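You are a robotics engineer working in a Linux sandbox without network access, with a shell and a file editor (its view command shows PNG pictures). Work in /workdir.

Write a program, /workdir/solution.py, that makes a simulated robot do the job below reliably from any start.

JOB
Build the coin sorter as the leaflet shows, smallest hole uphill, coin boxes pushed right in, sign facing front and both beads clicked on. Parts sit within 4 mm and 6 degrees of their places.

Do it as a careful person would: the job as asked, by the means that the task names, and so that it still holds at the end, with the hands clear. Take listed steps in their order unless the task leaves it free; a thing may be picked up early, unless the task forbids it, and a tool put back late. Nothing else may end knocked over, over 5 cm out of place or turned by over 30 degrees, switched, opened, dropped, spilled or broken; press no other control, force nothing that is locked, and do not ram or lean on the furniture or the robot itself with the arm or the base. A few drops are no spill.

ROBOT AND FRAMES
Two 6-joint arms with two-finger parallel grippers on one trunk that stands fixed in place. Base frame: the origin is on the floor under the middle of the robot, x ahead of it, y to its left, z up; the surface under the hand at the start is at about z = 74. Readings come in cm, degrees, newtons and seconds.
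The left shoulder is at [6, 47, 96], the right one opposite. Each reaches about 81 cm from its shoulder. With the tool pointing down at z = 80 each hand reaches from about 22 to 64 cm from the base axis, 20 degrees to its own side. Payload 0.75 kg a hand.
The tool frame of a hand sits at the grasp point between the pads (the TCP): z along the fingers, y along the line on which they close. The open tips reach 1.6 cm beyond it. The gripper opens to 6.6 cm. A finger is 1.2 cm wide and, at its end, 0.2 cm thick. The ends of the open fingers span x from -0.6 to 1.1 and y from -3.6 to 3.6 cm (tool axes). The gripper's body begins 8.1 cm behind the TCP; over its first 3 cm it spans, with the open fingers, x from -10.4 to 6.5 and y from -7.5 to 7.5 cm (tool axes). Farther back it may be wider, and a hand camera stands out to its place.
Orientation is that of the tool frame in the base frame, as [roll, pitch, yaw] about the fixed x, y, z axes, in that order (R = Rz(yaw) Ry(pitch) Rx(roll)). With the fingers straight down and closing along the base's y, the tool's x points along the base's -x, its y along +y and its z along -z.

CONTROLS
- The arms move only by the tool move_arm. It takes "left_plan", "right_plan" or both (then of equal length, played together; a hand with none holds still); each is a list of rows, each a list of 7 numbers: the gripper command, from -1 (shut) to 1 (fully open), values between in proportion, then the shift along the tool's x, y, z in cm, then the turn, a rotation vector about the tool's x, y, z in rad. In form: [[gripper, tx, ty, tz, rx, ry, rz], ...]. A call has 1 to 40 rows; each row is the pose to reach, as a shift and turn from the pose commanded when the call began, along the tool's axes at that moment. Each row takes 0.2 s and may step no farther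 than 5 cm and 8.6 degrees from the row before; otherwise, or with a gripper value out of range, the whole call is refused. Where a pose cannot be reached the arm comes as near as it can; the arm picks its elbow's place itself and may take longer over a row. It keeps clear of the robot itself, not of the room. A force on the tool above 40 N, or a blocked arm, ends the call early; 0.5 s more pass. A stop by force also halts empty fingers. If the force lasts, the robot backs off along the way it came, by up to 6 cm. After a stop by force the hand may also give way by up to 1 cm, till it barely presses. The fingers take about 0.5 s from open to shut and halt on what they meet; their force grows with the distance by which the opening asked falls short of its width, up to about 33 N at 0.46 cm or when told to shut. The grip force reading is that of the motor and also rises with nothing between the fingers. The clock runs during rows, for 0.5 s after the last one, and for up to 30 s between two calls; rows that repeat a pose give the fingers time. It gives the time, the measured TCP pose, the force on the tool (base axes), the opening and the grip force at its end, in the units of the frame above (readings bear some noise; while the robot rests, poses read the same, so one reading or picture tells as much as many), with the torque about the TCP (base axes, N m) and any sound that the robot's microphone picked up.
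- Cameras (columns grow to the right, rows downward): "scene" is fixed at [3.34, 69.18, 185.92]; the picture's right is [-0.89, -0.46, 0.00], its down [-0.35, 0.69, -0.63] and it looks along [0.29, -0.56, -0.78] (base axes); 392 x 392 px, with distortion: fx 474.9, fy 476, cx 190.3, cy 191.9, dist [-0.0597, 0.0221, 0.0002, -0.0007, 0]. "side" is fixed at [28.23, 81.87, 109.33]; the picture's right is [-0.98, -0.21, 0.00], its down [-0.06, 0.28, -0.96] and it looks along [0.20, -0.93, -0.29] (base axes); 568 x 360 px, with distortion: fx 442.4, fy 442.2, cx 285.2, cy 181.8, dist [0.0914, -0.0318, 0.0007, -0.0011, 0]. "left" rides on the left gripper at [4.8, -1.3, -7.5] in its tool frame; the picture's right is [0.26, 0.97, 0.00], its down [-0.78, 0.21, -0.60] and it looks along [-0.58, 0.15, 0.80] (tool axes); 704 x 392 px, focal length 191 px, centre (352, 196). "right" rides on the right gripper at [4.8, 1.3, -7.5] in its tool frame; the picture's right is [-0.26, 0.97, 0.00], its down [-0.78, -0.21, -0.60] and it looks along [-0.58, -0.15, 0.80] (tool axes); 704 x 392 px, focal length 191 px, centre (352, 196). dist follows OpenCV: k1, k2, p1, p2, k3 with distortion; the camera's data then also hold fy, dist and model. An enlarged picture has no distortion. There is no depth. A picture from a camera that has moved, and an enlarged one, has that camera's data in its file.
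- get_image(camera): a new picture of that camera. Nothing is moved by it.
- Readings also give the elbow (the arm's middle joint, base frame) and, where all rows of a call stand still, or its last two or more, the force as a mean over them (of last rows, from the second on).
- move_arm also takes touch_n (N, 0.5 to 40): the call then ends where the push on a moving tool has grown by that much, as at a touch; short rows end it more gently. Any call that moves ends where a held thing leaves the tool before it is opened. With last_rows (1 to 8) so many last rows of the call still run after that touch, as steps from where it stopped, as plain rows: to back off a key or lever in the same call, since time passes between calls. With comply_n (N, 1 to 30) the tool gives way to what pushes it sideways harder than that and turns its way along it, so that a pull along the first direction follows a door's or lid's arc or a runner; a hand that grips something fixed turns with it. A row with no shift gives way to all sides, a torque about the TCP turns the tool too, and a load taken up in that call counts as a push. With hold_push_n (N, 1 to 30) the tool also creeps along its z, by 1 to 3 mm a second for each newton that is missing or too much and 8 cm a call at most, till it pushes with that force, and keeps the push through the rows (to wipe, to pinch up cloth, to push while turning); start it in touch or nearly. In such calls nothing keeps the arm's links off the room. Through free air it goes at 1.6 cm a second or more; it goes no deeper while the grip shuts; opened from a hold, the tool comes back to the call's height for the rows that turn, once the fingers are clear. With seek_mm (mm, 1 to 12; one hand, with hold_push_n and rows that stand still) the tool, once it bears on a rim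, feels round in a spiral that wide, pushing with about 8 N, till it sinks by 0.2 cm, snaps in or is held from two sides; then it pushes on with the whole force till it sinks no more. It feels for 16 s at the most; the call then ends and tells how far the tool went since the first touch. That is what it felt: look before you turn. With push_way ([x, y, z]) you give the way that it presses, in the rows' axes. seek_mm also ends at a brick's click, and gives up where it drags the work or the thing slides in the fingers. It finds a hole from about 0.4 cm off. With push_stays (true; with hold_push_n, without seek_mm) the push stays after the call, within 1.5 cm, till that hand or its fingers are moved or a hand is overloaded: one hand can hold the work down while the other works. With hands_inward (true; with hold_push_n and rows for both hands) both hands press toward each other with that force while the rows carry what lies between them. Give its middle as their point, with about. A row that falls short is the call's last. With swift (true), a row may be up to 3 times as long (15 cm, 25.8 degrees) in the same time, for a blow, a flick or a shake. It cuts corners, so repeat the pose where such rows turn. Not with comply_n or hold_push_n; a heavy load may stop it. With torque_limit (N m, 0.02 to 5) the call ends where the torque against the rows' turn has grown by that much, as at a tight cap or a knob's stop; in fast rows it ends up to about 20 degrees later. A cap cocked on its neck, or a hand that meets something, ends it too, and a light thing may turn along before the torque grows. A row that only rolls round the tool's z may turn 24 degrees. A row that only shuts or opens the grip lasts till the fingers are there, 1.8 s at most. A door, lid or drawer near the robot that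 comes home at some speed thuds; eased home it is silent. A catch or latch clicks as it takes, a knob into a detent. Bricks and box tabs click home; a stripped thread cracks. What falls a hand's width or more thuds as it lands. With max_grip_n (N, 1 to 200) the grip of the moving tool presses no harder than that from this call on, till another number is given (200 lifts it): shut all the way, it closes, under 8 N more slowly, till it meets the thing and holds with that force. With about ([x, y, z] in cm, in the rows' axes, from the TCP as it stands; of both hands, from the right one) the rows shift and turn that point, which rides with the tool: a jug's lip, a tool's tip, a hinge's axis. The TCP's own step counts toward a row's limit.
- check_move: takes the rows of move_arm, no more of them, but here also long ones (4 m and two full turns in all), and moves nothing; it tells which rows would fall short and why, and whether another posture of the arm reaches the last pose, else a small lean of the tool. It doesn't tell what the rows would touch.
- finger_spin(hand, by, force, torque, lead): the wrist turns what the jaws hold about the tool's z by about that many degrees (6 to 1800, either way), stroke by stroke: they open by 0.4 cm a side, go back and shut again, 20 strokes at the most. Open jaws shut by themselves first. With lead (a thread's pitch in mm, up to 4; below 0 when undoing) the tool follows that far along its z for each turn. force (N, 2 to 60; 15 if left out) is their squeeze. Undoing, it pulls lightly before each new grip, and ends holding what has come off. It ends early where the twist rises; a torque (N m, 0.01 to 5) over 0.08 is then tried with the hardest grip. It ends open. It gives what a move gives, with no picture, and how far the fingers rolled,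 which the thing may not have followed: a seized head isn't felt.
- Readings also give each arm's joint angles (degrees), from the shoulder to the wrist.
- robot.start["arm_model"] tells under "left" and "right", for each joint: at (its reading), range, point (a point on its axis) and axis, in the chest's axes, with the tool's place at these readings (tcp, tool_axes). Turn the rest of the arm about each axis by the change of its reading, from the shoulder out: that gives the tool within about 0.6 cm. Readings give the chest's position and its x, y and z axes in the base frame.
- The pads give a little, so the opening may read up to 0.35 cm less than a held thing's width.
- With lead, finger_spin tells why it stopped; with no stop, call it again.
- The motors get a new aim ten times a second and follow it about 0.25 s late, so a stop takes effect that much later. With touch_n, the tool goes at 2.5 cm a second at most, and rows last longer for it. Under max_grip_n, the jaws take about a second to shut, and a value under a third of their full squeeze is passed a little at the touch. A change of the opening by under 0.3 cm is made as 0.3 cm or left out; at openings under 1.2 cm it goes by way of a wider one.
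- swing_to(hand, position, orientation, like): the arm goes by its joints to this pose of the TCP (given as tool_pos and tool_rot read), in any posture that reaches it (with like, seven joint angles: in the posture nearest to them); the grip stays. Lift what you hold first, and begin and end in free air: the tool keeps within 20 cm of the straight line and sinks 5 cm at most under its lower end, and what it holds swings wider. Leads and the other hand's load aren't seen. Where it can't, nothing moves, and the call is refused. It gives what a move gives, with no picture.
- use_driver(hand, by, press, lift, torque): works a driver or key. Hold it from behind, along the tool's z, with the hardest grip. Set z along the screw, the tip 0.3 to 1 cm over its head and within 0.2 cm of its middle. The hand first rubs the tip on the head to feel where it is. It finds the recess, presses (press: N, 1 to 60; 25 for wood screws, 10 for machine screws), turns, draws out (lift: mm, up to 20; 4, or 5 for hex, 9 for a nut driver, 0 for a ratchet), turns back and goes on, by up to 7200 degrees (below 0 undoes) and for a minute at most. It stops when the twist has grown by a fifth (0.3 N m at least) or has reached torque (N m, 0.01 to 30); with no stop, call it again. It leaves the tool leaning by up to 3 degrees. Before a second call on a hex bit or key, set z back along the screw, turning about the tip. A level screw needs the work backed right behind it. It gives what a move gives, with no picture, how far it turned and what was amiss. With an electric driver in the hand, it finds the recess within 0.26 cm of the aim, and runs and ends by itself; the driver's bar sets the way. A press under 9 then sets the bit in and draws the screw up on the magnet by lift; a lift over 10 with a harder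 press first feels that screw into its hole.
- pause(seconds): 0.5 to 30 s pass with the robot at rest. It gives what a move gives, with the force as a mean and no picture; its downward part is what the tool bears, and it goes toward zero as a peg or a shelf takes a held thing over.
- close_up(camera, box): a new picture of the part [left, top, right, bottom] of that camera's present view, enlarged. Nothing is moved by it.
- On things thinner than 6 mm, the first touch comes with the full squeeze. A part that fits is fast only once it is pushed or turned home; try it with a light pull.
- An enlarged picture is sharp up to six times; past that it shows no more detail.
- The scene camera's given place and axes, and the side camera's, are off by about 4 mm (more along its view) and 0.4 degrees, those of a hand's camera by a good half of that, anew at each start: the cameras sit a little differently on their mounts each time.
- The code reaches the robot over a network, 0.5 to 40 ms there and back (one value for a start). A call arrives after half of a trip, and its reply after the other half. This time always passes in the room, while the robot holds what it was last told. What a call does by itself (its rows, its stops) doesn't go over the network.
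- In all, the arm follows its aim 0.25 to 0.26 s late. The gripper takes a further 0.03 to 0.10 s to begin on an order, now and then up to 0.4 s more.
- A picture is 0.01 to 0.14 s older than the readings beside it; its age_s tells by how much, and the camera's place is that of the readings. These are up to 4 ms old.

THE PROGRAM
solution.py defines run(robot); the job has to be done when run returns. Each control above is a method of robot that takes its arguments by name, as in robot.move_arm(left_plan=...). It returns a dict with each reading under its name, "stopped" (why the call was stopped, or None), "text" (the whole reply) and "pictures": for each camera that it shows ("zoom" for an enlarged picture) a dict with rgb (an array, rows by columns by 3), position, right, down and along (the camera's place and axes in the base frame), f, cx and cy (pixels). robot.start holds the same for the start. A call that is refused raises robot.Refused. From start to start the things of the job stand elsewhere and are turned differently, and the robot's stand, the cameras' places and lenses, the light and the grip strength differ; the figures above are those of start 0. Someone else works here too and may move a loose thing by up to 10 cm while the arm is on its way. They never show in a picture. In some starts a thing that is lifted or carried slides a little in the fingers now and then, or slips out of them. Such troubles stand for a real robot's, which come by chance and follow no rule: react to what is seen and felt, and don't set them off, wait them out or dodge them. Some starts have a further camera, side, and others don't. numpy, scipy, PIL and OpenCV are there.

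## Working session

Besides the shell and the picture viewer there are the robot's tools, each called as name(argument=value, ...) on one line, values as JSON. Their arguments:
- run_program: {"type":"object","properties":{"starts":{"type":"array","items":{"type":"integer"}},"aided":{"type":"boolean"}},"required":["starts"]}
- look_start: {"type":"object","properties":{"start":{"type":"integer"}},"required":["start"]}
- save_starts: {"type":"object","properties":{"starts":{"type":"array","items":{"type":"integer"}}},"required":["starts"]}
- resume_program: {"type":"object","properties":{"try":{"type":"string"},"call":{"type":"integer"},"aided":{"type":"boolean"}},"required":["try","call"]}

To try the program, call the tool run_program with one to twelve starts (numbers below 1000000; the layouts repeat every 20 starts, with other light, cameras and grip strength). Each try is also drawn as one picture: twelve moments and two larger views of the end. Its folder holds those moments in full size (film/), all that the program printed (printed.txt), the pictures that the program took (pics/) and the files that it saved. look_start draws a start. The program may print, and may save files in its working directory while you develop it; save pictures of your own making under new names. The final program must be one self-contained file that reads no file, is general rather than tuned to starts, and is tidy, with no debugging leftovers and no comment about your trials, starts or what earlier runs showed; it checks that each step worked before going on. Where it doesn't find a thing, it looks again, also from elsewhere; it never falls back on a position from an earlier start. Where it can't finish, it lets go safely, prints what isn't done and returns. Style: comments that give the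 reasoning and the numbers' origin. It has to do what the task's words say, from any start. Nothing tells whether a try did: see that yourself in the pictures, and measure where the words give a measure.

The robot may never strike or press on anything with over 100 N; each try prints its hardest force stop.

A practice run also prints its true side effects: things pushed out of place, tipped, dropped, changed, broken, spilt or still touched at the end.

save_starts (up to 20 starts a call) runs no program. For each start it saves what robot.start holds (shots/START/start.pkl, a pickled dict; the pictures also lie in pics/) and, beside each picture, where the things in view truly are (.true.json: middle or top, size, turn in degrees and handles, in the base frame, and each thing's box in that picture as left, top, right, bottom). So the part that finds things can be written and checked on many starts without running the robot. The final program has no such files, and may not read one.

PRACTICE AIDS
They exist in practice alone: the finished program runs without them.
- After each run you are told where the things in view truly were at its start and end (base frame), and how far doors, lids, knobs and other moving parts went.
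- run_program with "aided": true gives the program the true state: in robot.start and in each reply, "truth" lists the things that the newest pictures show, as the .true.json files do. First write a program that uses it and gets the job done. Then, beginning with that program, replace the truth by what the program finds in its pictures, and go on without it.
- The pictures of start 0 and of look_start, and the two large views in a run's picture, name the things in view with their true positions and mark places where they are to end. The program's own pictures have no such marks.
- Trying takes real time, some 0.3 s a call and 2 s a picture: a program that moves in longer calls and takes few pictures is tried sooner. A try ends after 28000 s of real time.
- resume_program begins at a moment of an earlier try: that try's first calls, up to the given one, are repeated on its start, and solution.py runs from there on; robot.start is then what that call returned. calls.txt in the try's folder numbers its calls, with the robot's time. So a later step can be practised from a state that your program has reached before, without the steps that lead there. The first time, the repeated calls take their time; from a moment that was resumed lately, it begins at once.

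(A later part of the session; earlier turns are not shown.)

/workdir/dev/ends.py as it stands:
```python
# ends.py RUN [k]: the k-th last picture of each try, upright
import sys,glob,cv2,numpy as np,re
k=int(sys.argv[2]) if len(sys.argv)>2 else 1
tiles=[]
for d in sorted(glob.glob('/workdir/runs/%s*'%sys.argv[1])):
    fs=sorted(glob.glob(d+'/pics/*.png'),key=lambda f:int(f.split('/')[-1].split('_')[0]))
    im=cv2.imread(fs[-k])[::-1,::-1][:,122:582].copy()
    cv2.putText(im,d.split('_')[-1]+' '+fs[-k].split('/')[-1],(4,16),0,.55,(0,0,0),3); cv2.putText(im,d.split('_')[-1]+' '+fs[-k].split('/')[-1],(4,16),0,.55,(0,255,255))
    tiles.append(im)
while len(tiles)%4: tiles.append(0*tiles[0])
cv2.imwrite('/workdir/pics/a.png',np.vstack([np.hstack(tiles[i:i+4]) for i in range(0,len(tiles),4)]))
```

run_program(starts=[31,33,34,35,36,37,38,39,49,69,56,54])

```text
start 31: the program ran to its end; ended at 2203 s after 1295 calls; force stops 0; side effects: none; picture: runs/048_start31/film.png
truly, at the start (base frame, cm): stop wall middle [37.5, -35.4, 77.7], turned -93.0 degrees; upright rib middle [56.0, 18.7, 81.0], turned -90.0 degrees; upright rib middle [56.0, 33.7, 80.5], turned -90.0 degrees; upright rib middle [56.0, 13.7, 80.1], turned -90.0 degrees; upright rib middle [56.0, 23.7, 79.6], turned -90.0 degrees; upright rib middle [56.0, 28.7, 79.6], turned -90.0 degrees; holed ramp middle [32.0, -35.1, 75.6], turned -93.0 degrees; side rail middle [52.9, -36.1, 80.0], turned -93.0 degrees; side rail middle [48.1, -35.9, 80.0], turned -93.0 degrees; coin slot block middle [33.2, 29.7, 75.6], turned 0.0 degrees; coin box middle [43.7, 20.3, 76.1], turned -90.0 degrees; coin box middle [43.7, 33.9, 76.1], turned -90.0 degrees; coin box middle [43.7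, 13.5, 76.1], turned -90.0 degrees; coin box middle [43.7, 27.1, 76.1], turned -90.0 degrees; sign post middle [58.2, -31.4, 84.1], turned -93.0 degrees; sign post middle [57.8, -41.4, 84.1], turned -93.0 degrees
truly, at the end (base frame, cm): stop wall middle [53.5, -5.9, 77.5], turned -90.0 degrees; upright rib middle [48.3, 4.4, 80.8], turned -90.0 degrees; upright rib middle [48.4, -0.8, 80.3], turned -90.0 degrees; upright rib middle [48.4, -6.0, 79.9], turned -90.0 degrees; upright rib middle [48.4, -11.2, 79.4], turned -90.0 degrees; upright rib middle [48.5, -16.4, 79.4], turned -90.0 degrees; holed ramp middle [48.4, -4.5, 85.2], turned -90.0 degrees; side rail middle [45.5, -5.2, 84.9], turned -89.0 degrees; side rail middle [51.3, -5.1, 84.9], turned -89.0 degrees; coin slot block middle [48.3, 4.6, 90.0], turned 90.0 degrees; coin box middle [47.7, 1.8, 77.4], turned -90.0 degrees; coin box middle [47.8, -3.5, 77.4], turned -90.0 degrees; coin box middle [47.7, -8.6, 77.4], turned -90.0 degrees; coin box middle [47.8, -13.8, 77.4], turned -89.0 degrees; sign post middle [55.3, -13.5, 85.4], turned -147.0 degrees; sign post middle [55.2, 1.5, 85.4], turned -90.0 degrees
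The coin sorter is built.

start 33: the program ran to its end; ended at 2462 s after 1388 calls; force stops 0; side effects: none; picture: runs/048_start33/film.png
truly, at the start (base frame, cm): stop wall middle [38.0, -35.7, 77.7], turned -90.0 degrees; upright rib middle [56.0, 18.7, 81.0], turned -90.0 degrees; upright rib middle [56.0, 33.7, 80.5], turned -90.0 degrees; upright rib middle [56.0, 13.7, 80.1], turned -90.0 degrees; upright rib middle [56.0, 23.7, 79.6], turned -90.0 degrees; upright rib middle [56.0, 28.7, 79.6], turned -90.0 degrees; holed ramp middle [32.5, -35.7, 75.6], turned -90.0 degrees; side rail middle [53.4, -35.7, 80.0], turned -90.0 degrees; side rail middle [48.6, -35.7, 80.0], turned -90.0 degrees; coin slot block middle [33.2, 29.7, 75.6], turned 0.0 degrees; coin box middle [43.7, 20.3, 76.1], turned -90.0 degrees; coin box middle [43.7, 33.9, 76.1], turned -90.0 degrees; coin box middle [43.7, 13.5, 76.1], turned -90.0 degrees; coin box middle [43.7, 27.1, 76.1], turned -90.0 degrees; sign post middle [58.5, -30.7, 84.1], turned -90.0 degrees; sign post middle [58.5, -40.7, 84.1], turned -90.0 degrees
truly, at the end (base frame, cm): stop wall middle [53.5, -6.1, 77.5], turned -90.0 degrees; upright rib middle [48.4, 4.3, 80.8], turned -90.0 degrees; upright rib middle [48.4, -0.9, 80.3], turned -90.0 degrees; upright rib middle [48.4, -6.1, 79.9], turned -90.0 degrees; upright rib middle [48.4, -11.3, 79.4], turned -90.0 degrees; upright rib middle [48.4, -16.5, 79.4], turned -90.0 degrees; holed ramp middle [48.4, -4.5, 85.2], turned -90.0 degrees; side rail middle [45.5, -5.2, 84.9], turned -90.0 degrees; side rail middle [51.3, -5.2, 84.9], turned -90.0 degrees; coin slot block middle [48.4, 4.6, 90.0], turned 90.0 degrees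; coin box middle [47.8, 1.6, 77.4], turned -90.0 degrees; coin box middle [47.8, -3.5, 77.4], turned -90.0 degrees; coin box middle [47.8, -8.7, 77.4], turned -90.0 degrees; coin box middle [47.8, -13.9, 77.4], turned -90.0 degrees; sign post middle [55.4, -13.6, 85.4], turned -134.0 degrees; sign post middle [55.3, 1.4, 85.4], turned -89.0 degrees
Mishap: the left arm was stopped: stopped in row 10 (left hand): the held thing left the tool; the commanded pose is now the measured one.
Mishap: the red box is not where it was.
The coin sorter is built.

start 34: the program ran to its end; ended at 2454 s after 1394 calls; force stops 0; side effects: none; picture: runs/048_start34/film.png
truly, at the start (base frame, cm): stop wall middle [32.5, -37.2, 77.7], turned -91.0 degrees; upright rib middle [51.0, 18.7, 81.0], turned -90.0 degrees; upright rib middle [51.0, 33.7, 80.5], turned -90.0 degrees; upright rib middle [51.0, 13.7, 80.1], turned -90.0 degrees; upright rib middle [51.0, 23.7, 79.6], turned -90.0 degrees; upright rib middle [51.0, 28.7, 79.6], turned -90.0 degrees; holed ramp middle [27.0, -37.1, 75.6], turned -91.0 degrees; side rail middle [47.9, -37.5, 80.0], turned -91.0 degrees; side rail middle [43.1, -37.4, 80.0], turned -91.0 degrees; coin slot block middle [28.2, 29.7, 75.6], turned 0.0 degrees; coin box middle [38.7, 20.3, 76.1], turned -90.0 degrees; coin box middle [38.7, 33.9, 76.1], turned -90.0 degrees; coin box middle [38.7, 13.5, 76.1], turned -90.0 degrees; coin box middle [38.7, 27.1, 76.1], turned -90.0 degrees; sign post middle [53.1, -32.6, 84.1], turned -91.0 degrees; sign post middle [52.9, -42.6, 84.1], turned -91.0 degrees
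truly, at the end (base frame, cm): stop wall middle [52.5, -5.8, 77.5], turned -88.0 degrees; upright rib middle [47.0, 4.5, 80.8], turned -89.0 degrees; upright rib middle [47.2, -0.7, 80.3], turned -87.0 degrees; upright rib middle [47.4, -6.0, 79.9], turned -88.0 degrees; upright rib middle [47.6, -11.1, 79.4], turned -88.0 degrees; upright rib middle [47.8, -16.3, 79.4], turned -87.0 degrees; holed ramp middle [47.4, -4.2, 85.2], turned -88.0 degrees; side rail middle [44.5, -5.2, 84.9], turned -88.0 degrees; side rail middle [50.3, -5.0, 84.9], turned -88.0 degrees; coin slot block middle [47.1, 4.7, 90.0], turned -88.0 degrees; coin box middle [46.5, 1.8, 77.4], turned -88.0 degrees; coin box middle [46.7, -3.5, 77.4], turned -88.0 degrees; coin box middle [46.8, -8.7, 77.4], turned -88.0 degrees; coin box middle [47.0, -13.8, 77.4], turned -87.0 degrees; sign post middle [54.5, -13.2, 85.4], turned -143.0 degrees; sign post middle [54.0, 1.8, 85.4], turned -89.0 degrees
Mishap: the board did not follow the hand.
The coin sorter is built.

start 35: the program ran to its end; ended at 2448 s after 1393 calls; force stops 0; side effects: none; picture: runs/048_start35/film.png
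truly, at the start (base frame, cm): stop wall middle [42.5, -42.1, 77.7], turned -92.0 degrees; upright rib middle [61.0, 13.7, 81.0], turned -90.0 degrees; upright rib middle [61.0, 28.7, 80.5], turned -90.0 degrees; upright rib middle [61.0, 8.7, 80.1], turned -90.0 degrees; upright rib middle [61.0, 18.7, 79.6], turned -90.0 degrees; upright rib middle [61.0, 23.7, 79.6], turned -90.0 degrees; holed ramp middle [37.0, -41.9, 75.6], turned -92.0 degrees; side rail middle [57.9, -42.8, 80.0], turned -92.0 degrees; side rail middle [53.1, -42.6, 80.0], turned -92.0 degrees; coin slot block middle [38.2, 24.7, 75.6], turned 0.0 degrees; coin box middle [48.7, 15.3, 76.1], turned -90.0 degrees; coin box middle [48.7, 28.9, 76.1], turned -90.0 degrees; coin box middle [48.7, 8.5, 76.1], turned -90.0 degrees; coin box middle [48.7, 22.1, 76.1], turned -90.0 degrees; sign post middle [63.2, -38.0, 84.1], turned -92.0 degrees; sign post middle [62.7, -48.0, 84.1], turned -92.0 degrees
truly, at the end (base frame, cm): stop wall middle [53.9, -11.2, 77.5], turned -92.0 degrees; upright rib middle [49.2, -0.7, 80.8], turned -92.0 degrees; upright rib middle [49.0, -5.9, 80.3], turned -92.0 degrees; upright rib middle [48.8, -11.0, 79.9], turned -92.0 degrees; upright rib middle [48.7, -16.2, 79.4], turned -92.0 degrees; upright rib middle [48.5, -21.5, 79.4], turned -92.0 degrees; holed ramp middle [48.8, -9.5, 85.2], turned -92.0 degrees; side rail middle [45.9, -10.1, 84.9], turned -92.0 degrees; side rail middle [51.7, -10.3, 84.9], turned -92.0 degrees; coin slot block middle [49.2, -0.5, 90.0], turned 89.0 degrees; coin box middle [48.5, -3.3, 77.4], turned -92.0 degrees; coin box middle [48.2, -8.3, 77.4], turned -92.0 degrees; coin box middle [48.1, -13.6, 77.4], turned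 -92.0 degrees; coin box middle [47.9, -18.7, 77.4], turned -92.0 degrees; sign post middle [55.5, -18.8, 85.4], turned -137.0 degrees; sign post middle [56.0, -3.8, 85.4], turned -92.0 degrees
The coin sorter is built.

start 36: the program ran to its end; ended at 2623 s after 1483 calls; force stops 0; side effects: none; picture: runs/048_start36/film.png
truly, at the start (base frame, cm): stop wall middle [48.0, -35.7, 77.7], turned -90.0 degrees; upright rib middle [66.0, 18.7, 81.0], turned -90.0 degrees; upright rib middle [66.0, 33.7, 80.5], turned -90.0 degrees; upright rib middle [66.0, 13.7, 80.1], turned -90.0 degrees; upright rib middle [66.0, 23.7, 79.6], turned -90.0 degrees; upright rib middle [66.0, 28.7, 79.6], turned -90.0 degrees; holed ramp middle [42.5, -35.7, 75.6], turned -90.0 degrees; side rail middle [63.4, -35.7, 80.0], turned -90.0 degrees; side rail middle [58.6, -35.7, 80.0], turned -90.0 degrees; coin slot block middle [43.2, 29.7, 75.6], turned 0.0 degrees; coin box middle [53.7, 20.3, 76.1], turned -90.0 degrees; coin box middle [53.7, 33.9, 76.1], turned -90.0 degrees; coin box middle [53.1, 12.6, 76.1], turned 91.0 degrees; coin box middle [53.7, 27.1, 76.1], turned -90.0 degrees; sign post middle [68.5, -30.7, 84.1], turned -90.0 degrees; sign post middle [68.5, -40.7, 84.1], turned -90.0 degrees
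truly, at the end (base frame, cm): stop wall middle [53.7, -6.3, 77.5], turned -92.0 degrees; upright rib middle [48.9, 4.3, 80.8], turned -92.0 degrees; upright rib middle [48.8, -0.9, 80.3], turned -92.0 degrees; upright rib middle [48.6, -6.1, 79.9], turned -92.0 degrees; upright rib middle [48.5, -11.3, 79.4], turned -91.0 degrees; upright rib middle [48.3, -16.5, 79.4], turned -92.0 degrees; holed ramp middle [48.7, -4.5, 85.2], turned -92.0 degrees; side rail middle [45.8, -5.2, 84.9], turned -92.0 degrees; side rail middle [51.6, -5.4, 84.9], turned -92.0 degrees; coin slot block middle [49.0, 4.4, 90.0], turned 88.0 degrees; coin box middle [48.1, 1.6, 77.4], turned -92.0 degrees; coin box middle [48.0, -3.6, 77.4], turned -92.0 degrees; coin box middle [47.9, -8.7, 77.4], turned -92.0 degrees; coin box middle [47.7, -13.9, 77.4], turned -91.0 degrees; sign post middle [55.2, -13.8, 85.4], turned -122.0 degrees; sign post middle [55.6, 1.2, 85.4], turned -73.0 degrees
Mishap: the slot block is not where it was.
The coin sorter is built.

start 37: the program ran to its end; ended at 2289 s after 1315 calls; force stops 0; side effects: none; picture: runs/048_start37/film.png
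truly, at the start (base frame, cm): stop wall middle [38.0, -35.7, 77.7], turned -90.0 degrees; upright rib middle [55.4, 19.0, 81.0], turned -88.0 degrees; upright rib middle [54.8, 34.0, 80.5], turned -88.0 degrees; upright rib middle [55.6, 14.0, 80.1], turned -88.0 degrees; upright rib middle [55.2, 24.0, 79.6], turned -88.0 degrees; upright rib middle [55.0, 29.0, 79.6], turned -88.0 degrees; holed ramp middle [32.5, -35.7, 75.6], turned -90.0 degrees; side rail middle [53.4, -35.7, 80.0], turned -90.0 degrees; side rail middle [48.6, -35.7, 80.0], turned -90.0 degrees; coin slot block middle [32.2, 29.1, 75.6], turned 2.0 degrees; coin box middle [43.0, 20.1, 76.1], turned -88.0 degrees; coin box middle [42.5, 33.7, 76.1], turned -88.0 degrees; coin box middle [43.3, 13.3, 76.1], turned -88.0 degrees; coin box middle [42.8, 26.9, 76.1], turned -88.0 degrees; sign post middle [58.5, -30.7, 84.1], turned -90.0 degrees; sign post middle [58.5, -40.7, 84.1], turned -90.0 degrees
truly, at the end (base frame, cm): stop wall middle [53.7, -6.0, 77.5], turned -90.0 degrees; upright rib middle [48.6, 4.4, 80.8], turned -90.0 degrees; upright rib middle [48.7, -0.8, 80.3], turned -90.0 degrees; upright rib middle [48.7, -6.0, 79.9], turned -90.0 degrees; upright rib middle [48.6, -11.2, 79.4], turned -90.0 degrees; upright rib middle [48.6, -16.4, 79.4], turned -90.0 degrees; holed ramp middle [48.6, -4.2, 85.2], turned -90.0 degrees; side rail middle [45.7, -5.2, 84.9], turned -90.0 degrees; side rail middle [51.5, -5.1, 84.9], turned -90.0 degrees; coin slot block middle [48.7, 4.6, 90.0], turned -90.0 degrees; coin box middle [48.0, 1.7, 77.4], turned -90.0 degrees; coin box middle [48.0, -3.5, 77.4], turned -90.0 degrees; coin box middle [47.9, -8.7, 77.4], turned -90.0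 degrees; coin box middle [47.9, -13.9, 77.4], turned -90.0 degrees; sign post middle [55.5, -13.5, 85.4], turned -135.0 degrees; sign post middle [55.5, 1.5, 85.4], turned -91.0 degrees
The coin sorter is built.

start 38: the program ran to its end; ended at 2447 s after 1396 calls; force stops 0; side effects: none; picture: runs/048_start38/film.png
truly, at the start (base frame, cm): stop wall middle [37.8, -40.1, 77.7], turned -94.0 degrees; upright rib middle [56.0, 13.7, 81.0], turned -90.0 degrees; upright rib middle [56.0, 28.7, 80.5], turned -90.0 degrees; upright rib middle [56.0, 8.7, 80.1], turned -90.0 degrees; upright rib middle [56.0, 18.7, 79.6], turned -90.0 degrees; upright rib middle [56.0, 23.7, 79.6], turned -90.0 degrees; holed ramp middle [32.3, -39.7, 75.6], turned -94.0 degrees; side rail middle [53.1, -41.2, 80.0], turned -94.0 degrees; side rail middle [48.3, -40.9, 80.0], turned -94.0 degrees; coin slot block middle [33.2, 24.7, 75.6], turned 0.0 degrees; coin box middle [43.7, 15.3, 76.1], turned -90.0 degrees; coin box middle [43.7, 28.9, 76.1], turned -90.0 degrees; coin box middle [43.7, 8.5, 76.1], turned -90.0 degrees; coin box middle [43.7, 22.1, 76.1], turned -90.0 degrees; sign post middle [58.6, -36.6, 84.1], turned -94.0 degrees; sign post middle [57.9, -46.6, 84.1], turned -94.0 degrees
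truly, at the end (base frame, cm): stop wall middle [53.6, -11.0, 77.5], turned -90.0 degrees; upright rib middle [48.4, -0.7, 80.8], turned -90.0 degrees; upright rib middle [48.5, -5.9, 80.3], turned -89.0 degrees; upright rib middle [48.5, -11.1, 79.9], turned -89.0 degrees; upright rib middle [48.5, -16.3, 79.4], turned -89.0 degrees; upright rib middle [48.5, -21.5, 79.4], turned -89.0 degrees; holed ramp middle [48.4, -9.6, 85.2], turned -90.0 degrees; side rail middle [45.6, -10.3, 84.9], turned -90.0 degrees; side rail middle [51.4, -10.2, 84.9], turned -90.0 degrees; coin slot block middle [48.4, -0.5, 90.0], turned 91.0 degrees; coin box middle [47.8, -3.4, 77.4], turned -90.0 degrees; coin box middle [47.8, -8.5, 77.4], turned -90.0 degrees; coin box middle [47.8, -13.8, 77.4], turned -90.0 degrees; coin box middle [47.9, -19.0, 77.4], turned -90.0 degrees; sign post middle [55.5, -18.5, 85.4], turned -134.0 degrees; sign post middle [55.4, -3.5, 85.4], turned -105.0 degrees
The coin sorter is built.

start 39: the program ran to its end; ended at 1214 s after 719 calls; force stops 0; side effects: none; picture: runs/048_start39/film.png
truly, at the start (base frame, cm): stop wall middle [48.0, -35.7, 77.7], turned -90.0 degrees; upright rib middle [66.0, 18.7, 81.0], turned -90.0 degrees; upright rib middle [66.0, 33.7, 80.5], turned -90.0 degrees; upright rib middle [66.0, 13.7, 80.1], turned -90.0 degrees; upright rib middle [66.0, 23.7, 79.6], turned -90.0 degrees; upright rib middle [66.0, 28.7, 79.6], turned -90.0 degrees; holed ramp middle [42.5, -35.7, 75.6], turned -90.0 degrees; side rail middle [63.4, -35.7, 80.0], turned -90.0 degrees; side rail middle [58.6, -35.7, 80.0], turned -90.0 degrees; coin slot block middle [43.2, 29.7, 75.6], turned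 0.0 degrees; coin box middle [53.7, 20.3, 76.1], turned -90.0 degrees; coin box middle [53.7, 33.9, 76.1], turned -90.0 degrees; coin box middle [53.7, 13.5, 76.1], turned -90.0 degrees; coin box middle [53.7, 27.1, 76.1], turned -90.0 degrees; sign post middle [68.5, -30.7, 84.1], turned -90.0 degrees; sign post middle [68.5, -40.7, 84.1], turned -90.0 degrees
truly, at the end (base frame, cm): stop wall middle [53.8, -6.6, 77.5], turned -89.0 degrees; upright rib middle [48.5, 3.8, 80.8], turned -90.0 degrees; upright rib middle [48.6, -1.4, 80.3], turned -89.0 degrees; upright rib middle [48.6, -6.6, 79.9], turned -89.0 degrees; upright rib middle [48.7, -11.8, 79.4], turned -89.0 degrees; upright rib middle [48.7, -17.0, 79.4], turned -90.0 degrees; holed ramp middle [48.6, -4.9, 85.2], turned -89.0 degrees; side rail middle [45.7, -5.8, 84.9], turned -90.0 degrees; side rail middle [51.5, -5.7, 84.9], turned -90.0 degrees; coin slot block middle [48.5, 4.0, 90.0], turned 91.0 degrees; coin box middle [56.6, 21.0, 76.1], turned -93.0 degrees; coin box middle [57.3, 34.6, 76.1], turned -93.0 degrees; coin box middle [56.2, 14.2, 76.1], turned -93.0 degrees; coin box middle [57.0, 27.8, 76.1], turned -93.0 degrees; sign post middle [68.5, -30.7, 84.1], turned -90.0 degrees; sign post middle [68.5, -40.7, 84.1], turned -90.0 degrees
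Mishap: the rib 5 is not where it was.
Mishap: no arm can bring the green box to its place.
Mishap: no arm can bring the green box to its place.
Mishap: no arm can bring the green box to its place.
Mishap: no arm can bring the green box to its place.
Mishap: no arm can bring the green box to its place.
Mishap: no arm can bring the green box to its place.
Giving up: the green box could not be brought to its place.
Not done: green box, blue box, yellow box, red box, left post, right post, sign, right bead, left bead.

start 49: the program ran to its end; ended at 2377 s after 1388 calls; force stops 0; side effects: none; picture: runs/048_start49/film.png
truly, at the start (base frame, cm): stop wall middle [33.0, -45.7, 77.7], turned -90.0 degrees; upright rib middle [50.9, 8.9, 81.0], turned -88.0 degrees; upright rib middle [50.5, 23.9, 80.5], turned -88.0 degrees; upright rib middle [51.1, 3.9, 80.1], turned -88.0 degrees; upright rib middle [50.8, 13.9, 79.6], turned -88.0 degrees; upright rib middle [50.6, 18.9, 79.6], turned -88.0 degrees; holed ramp middle [27.5, -45.7, 75.6], turned -90.0 degrees; side rail middle [48.4, -45.7, 80.0], turned -90.0 degrees; side rail middle [43.6, -45.7, 80.0], turned -90.0 degrees; coin slot block middle [27.8, 19.1, 75.6], turned 2.0 degrees; coin box middle [38.6, 10.1, 76.1], turned -88.0 degrees; coin box middle [38.2, 23.7, 76.1], turned -88.0 degrees; coin box middle [38.8, 3.3, 76.1], turned -88.0 degrees; coin box middle [38.4, 16.9, 76.1], turned -88.0 degrees; sign post middle [53.5, -40.7, 84.1], turned -90.0 degrees; sign post middle [53.5, -50.7, 84.1], turned -90.0 degrees
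truly, at the end (base frame, cm): stop wall middle [52.2, -15.7, 77.5], turned -89.0 degrees; upright rib middle [47.0, -5.4, 80.8], turned -89.0 degrees; upright rib middle [47.1, -10.6, 80.3], turned -89.0 degrees; upright rib middle [47.1, -15.8, 79.9], turned -89.0 degrees; upright rib middle [47.2, -21.0, 79.4], turned -89.0 degrees; upright rib middle [47.3, -26.2, 79.4], turned -89.0 degrees; holed ramp middle [47.2, -14.1, 85.2], turned -89.0 degrees; side rail middle [44.2, -15.0, 84.9], turned -89.0 degrees; side rail middle [50.0, -14.9, 84.9], turned -89.0 degrees; coin slot block middle [47.0, -5.3, 90.0], turned -89.0 degrees; coin box middle [46.3, -7.9, 77.4], turned -90.0 degrees; coin box middle [46.4, -13.1, 77.4], turned -89.0 degrees; coin box middle [46.5, -18.3, 77.4], turned -89.0 degrees; coin box middle [46.5, -23.5, 77.4], turned -89.0 degrees; sign post middle [54.2, -23.2, 85.4], turned -75.0 degrees; sign post middle [53.9, -8.2, 85.4], turned -60.0 degrees
The coin sorter is built.

start 69: the program ran to its end; ended at 2592 s after 1492 calls; force stops 0; side effects: none; picture: runs/048_start69/film.png
truly, at the start (base frame, cm): stop wall middle [33.0, -45.7, 77.7], turned -90.0 degrees; upright rib middle [50.9, 8.9, 81.0], turned -88.0 degrees; upright rib middle [50.5, 23.9, 80.5], turned -88.0 degrees; upright rib middle [51.1, 3.9, 80.1], turned -88.0 degrees; upright rib middle [50.8, 13.9, 79.6], turned -88.0 degrees; upright rib middle [50.6, 18.9, 79.6], turned -88.0 degrees; holed ramp middle [27.5, -45.7, 75.6], turned -90.0 degrees; side rail middle [48.4, -45.7, 80.0], turned -90.0 degrees; side rail middle [43.6, -45.7, 80.0], turned -90.0 degrees; coin slot block middle [27.8, 19.1, 75.6], turned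 2.0 degrees; coin box middle [38.6, 10.1, 76.1], turned -88.0 degrees; coin box middle [38.2, 23.7, 76.1], turned -88.0 degrees; coin box middle [38.8, 3.3, 76.1], turned -88.0 degrees; coin box middle [38.4, 16.9, 76.1], turned -88.0 degrees; sign post middle [53.5, -40.7, 84.1], turned -90.0 degrees; sign post middle [53.5, -50.7, 84.1], turned -90.0 degrees
truly, at the end (base frame, cm): stop wall middle [52.4, -16.0, 77.5], turned -91.0 degrees; upright rib middle [47.5, -5.6, 80.8], turned -91.0 degrees; upright rib middle [47.4, -10.8, 80.3], turned -90.0 degrees; upright rib middle [47.3, -16.0, 79.9], turned -91.0 degrees; upright rib middle [47.4, -21.2, 79.4], turned -91.0 degrees; upright rib middle [47.3, -26.4, 79.4], turned -90.0 degrees; holed ramp middle [47.4, -14.4, 85.2], turned -90.0 degrees; side rail middle [44.5, -15.1, 84.9], turned -90.0 degrees; side rail middle [50.3, -15.2, 84.9], turned -90.0 degrees; coin slot block middle [47.5, -5.4, 90.0], turned -91.0 degrees; coin box middle [46.8, -8.1, 77.4], turned -91.0 degrees; coin box middle [46.7, -13.3, 77.4], turned -91.0 degrees; coin box middle [46.7, -18.5, 77.4], turned -91.0 degrees; coin box middle [46.6, -23.7, 77.4], turned -91.0 degrees; sign post middle [54.2, -23.5, 85.4], turned -135.0 degrees; sign post middle [54.3, -8.6, 85.4], turned -58.0 degrees
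Mishap: the green box is not where it was.
The coin sorter is built.

start 56: the program ran to its end; ended at 2710 s after 1531 calls; force stops 0; side effects: none; picture: runs/048_start56/film.png
truly, at the start (base frame, cm): stop wall middle [48.0, -35.7, 77.7], turned -90.0 degrees; upright rib middle [66.0, 18.7, 81.0], turned -90.0 degrees; upright rib middle [66.0, 33.7, 80.5], turned -90.0 degrees; upright rib middle [66.0, 13.7, 80.1], turned -90.0 degrees; upright rib middle [66.0, 23.7, 79.6], turned -90.0 degrees; upright rib middle [66.0, 28.7, 79.6], turned -90.0 degrees; holed ramp middle [42.5, -35.7, 75.6], turned -90.0 degrees; side rail middle [63.4, -35.7, 80.0], turned -90.0 degrees; side rail middle [58.6, -35.7, 80.0], turned -90.0 degrees; coin slot block middle [43.2, 29.7, 75.6], turned 0.0 degrees; coin box middle [53.7, 20.3, 76.1], turned -90.0 degrees; coin box middle [53.7, 33.9, 76.1], turned -90.0 degrees; coin box middle [53.1, 12.6, 76.1], turned 91.0 degrees; coin box middle [53.7, 27.1, 76.1], turned -90.0 degrees; sign post middle [68.5, -30.7, 84.1], turned -90.0 degrees; sign post middle [68.5, -40.7, 84.1], turned -90.0 degrees
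truly, at the end (base frame, cm): stop wall middle [53.6, -6.4, 77.5], turned -92.0 degrees; upright rib middle [48.8, 4.2, 80.8], turned -91.0 degrees; upright rib middle [48.7, -1.0, 80.3], turned -91.0 degrees; upright rib middle [48.5, -6.2, 79.9], turned -91.0 degrees; upright rib middle [48.4, -11.4, 79.5], turned -91.0 degrees; upright rib middle [48.2, -16.7, 79.4], turned -91.0 degrees; holed ramp middle [48.6, -4.7, 85.2], turned -91.0 degrees; side rail middle [45.6, -5.3, 84.9], turned -92.0 degrees; side rail middle [51.4, -5.5, 84.9], turned -92.0 degrees; coin slot block middle [48.9, 4.4, 90.0], turned 88.0 degrees; coin box middle [48.1, 1.5, 77.4], turned -92.0 degrees; coin box middle [47.9, -3.7, 77.4], turned -91.0 degrees; coin box middle [47.8, -8.8, 77.4], turned -91.0 degrees; coin box middle [47.7, -14.0, 77.4], turned -91.0 degrees; sign post middle [55.2, -13.9, 85.4], turned -122.0 degrees; sign post middle [55.6, 1.1, 85.4], turned -75.0 degrees
Mishap: the yellow box is not where it was.
Mishap: the left tray is not where it was.
The coin sorter is built.

start 54: the program ran to its end; ended at 2630 s after 1472 calls; force stops 0; side effects: none; picture: runs/048_start54/film.png
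truly, at the start (base frame, cm): stop wall middle [32.5, -37.2, 77.7], turned -91.0 degrees; upright rib middle [51.0, 18.7, 81.0], turned -90.0 degrees; upright rib middle [51.0, 33.7, 80.5], turned -90.0 degrees; upright rib middle [51.0, 13.7, 80.1], turned -90.0 degrees; upright rib middle [51.0, 23.7, 79.6], turned -90.0 degrees; upright rib middle [51.0, 28.7, 79.6], turned -90.0 degrees; holed ramp middle [27.0, -37.1, 75.6], turned -91.0 degrees; side rail middle [47.9, -37.5, 80.0], turned -91.0 degrees; side rail middle [43.1, -37.4, 80.0], turned -91.0 degrees; coin slot block middle [28.2, 29.7, 75.6], turned 0.0 degrees; coin box middle [38.7, 20.3, 76.1], turned -90.0 degrees; coin box middle [38.7, 33.9, 76.1], turned -90.0 degrees; coin box middle [38.7, 13.5, 76.1], turned -90.0 degrees; coin box middle [38.7, 27.1, 76.1], turned -90.0 degrees; sign post middle [53.1, -32.6, 84.1], turned -91.0 degrees; sign post middle [52.9, -42.6, 84.1], turned -91.0 degrees
truly, at the end (base frame, cm): stop wall middle [52.3, -5.8, 77.5], turned -87.0 degrees; upright rib middle [46.7, 4.3, 80.8], turned -87.0 degrees; upright rib middle [47.0, -0.9, 80.3], turned -87.0 degrees; upright rib middle [47.3, -6.0, 79.9], turned -87.0 degrees; upright rib middle [47.5, -11.2, 79.4], turned -87.0 degrees; upright rib middle [47.8, -16.4, 79.4], turned -87.0 degrees; holed ramp middle [47.2, -4.4, 85.2], turned -87.0 degrees; side rail middle [44.3, -5.4, 84.9], turned -87.0 degrees; side rail middle [50.1, -5.0, 84.9], turned -87.0 degrees; coin slot block middle [46.7, 4.6, 90.0], turned -87.0 degrees; coin box middle [46.2, 1.6, 77.4], turned -87.0 degrees; coin box middle [46.4, -3.6, 77.4], turned -87.0 degrees; coin box middle [46.7, -8.8, 77.4], turned -87.0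 degrees; coin box middle [47.0, -14.0, 77.4], turned -87.0 degrees; sign post middle [54.5, -13.2, 85.4], turned -132.0 degrees; sign post middle [53.7, 1.8, 85.4], turned -75.0 degrees
Mishap: the green box is not where it was.
Mishap: the left arm was stopped: stopped in row 7 (left hand): the held thing left the tool; the commanded pose is now the measured one.
The coin sorter is built.
```

```bash
cd /workdir; cp solution.py dev/final_B.py; python3 dev/ends.py 048 1
```

```text
(no output)
```

View /workdir/pics/a.png

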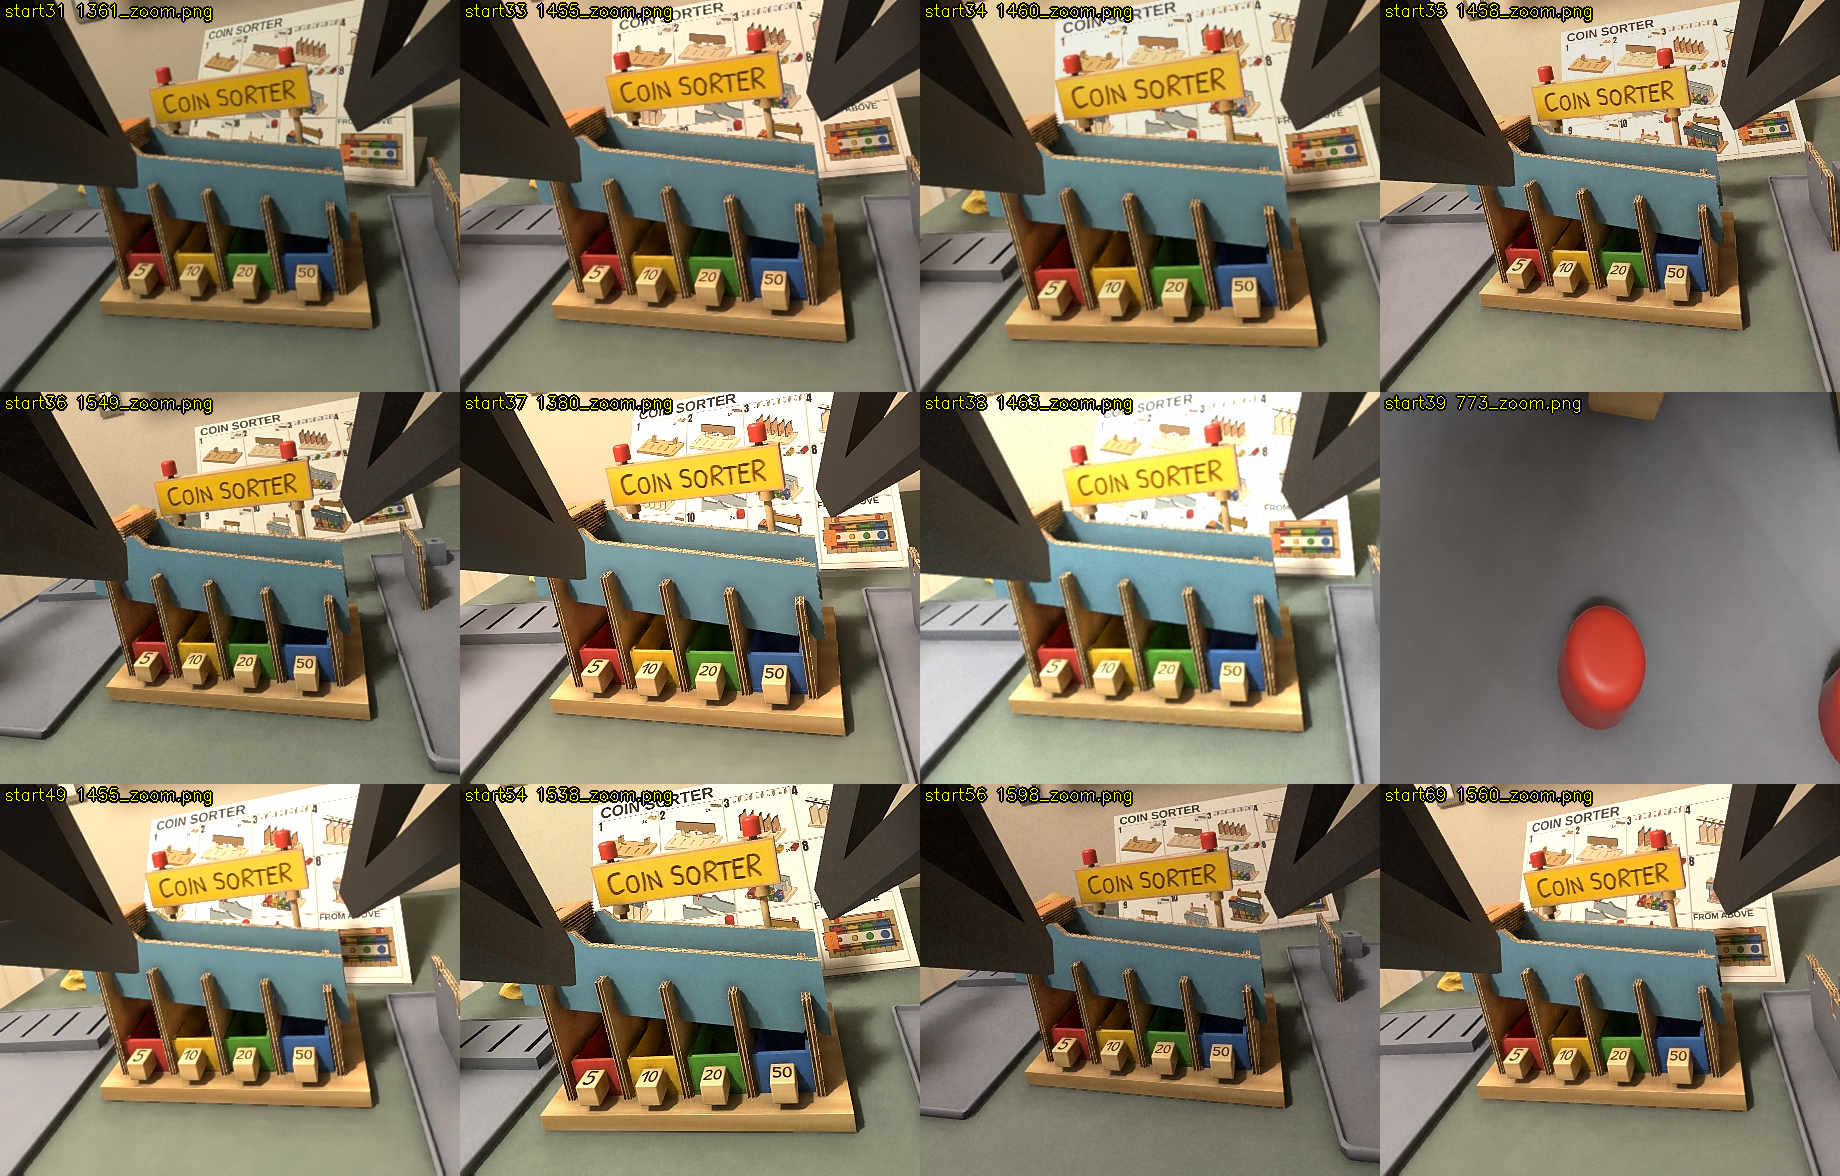

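View /workdir/runs/048_start39/film.png

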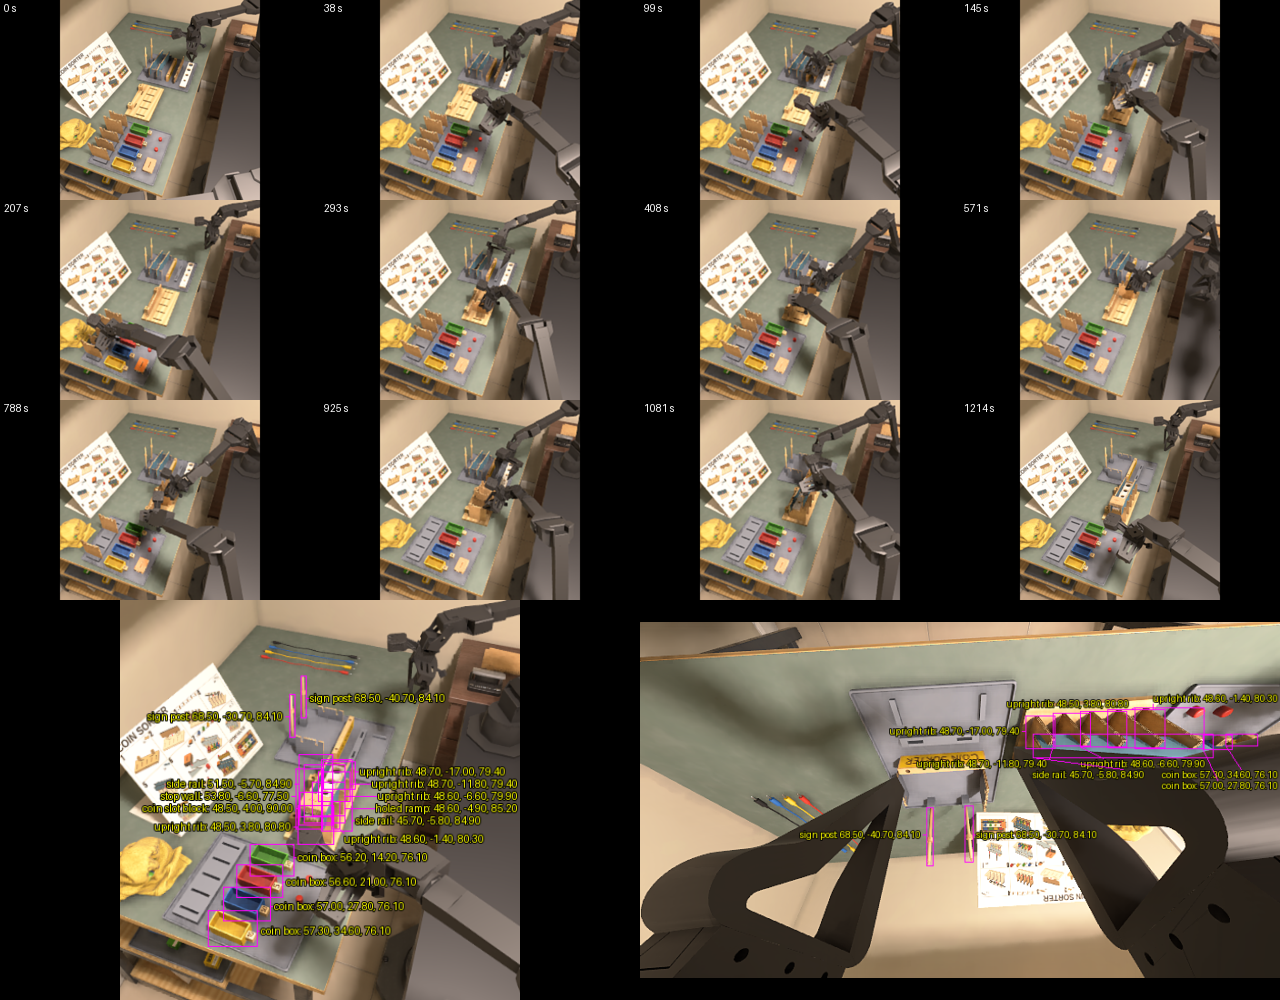

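```bash
cd /workdir; ls; cmp solution.py dev/final_B.py && echo same; wc -l src/* solution.py
```

```text
dev
exp
pics
runs
shots
solution.py
src
start0
tr.py
tr2.py
same
   181 src/10_geom.py
   157 src/20_shapes.py
   413 src/30_vision.py
    62 src/40_chain.py
   247 src/45_arm.py
   170 src/48_kit.py
   342 src/50_scene.py
   171 src/60_steps.py
   555 src/70_work.py
     9 src/90_run.py
     7 src/head.txt
  2302 solution.py
  4616 total
```

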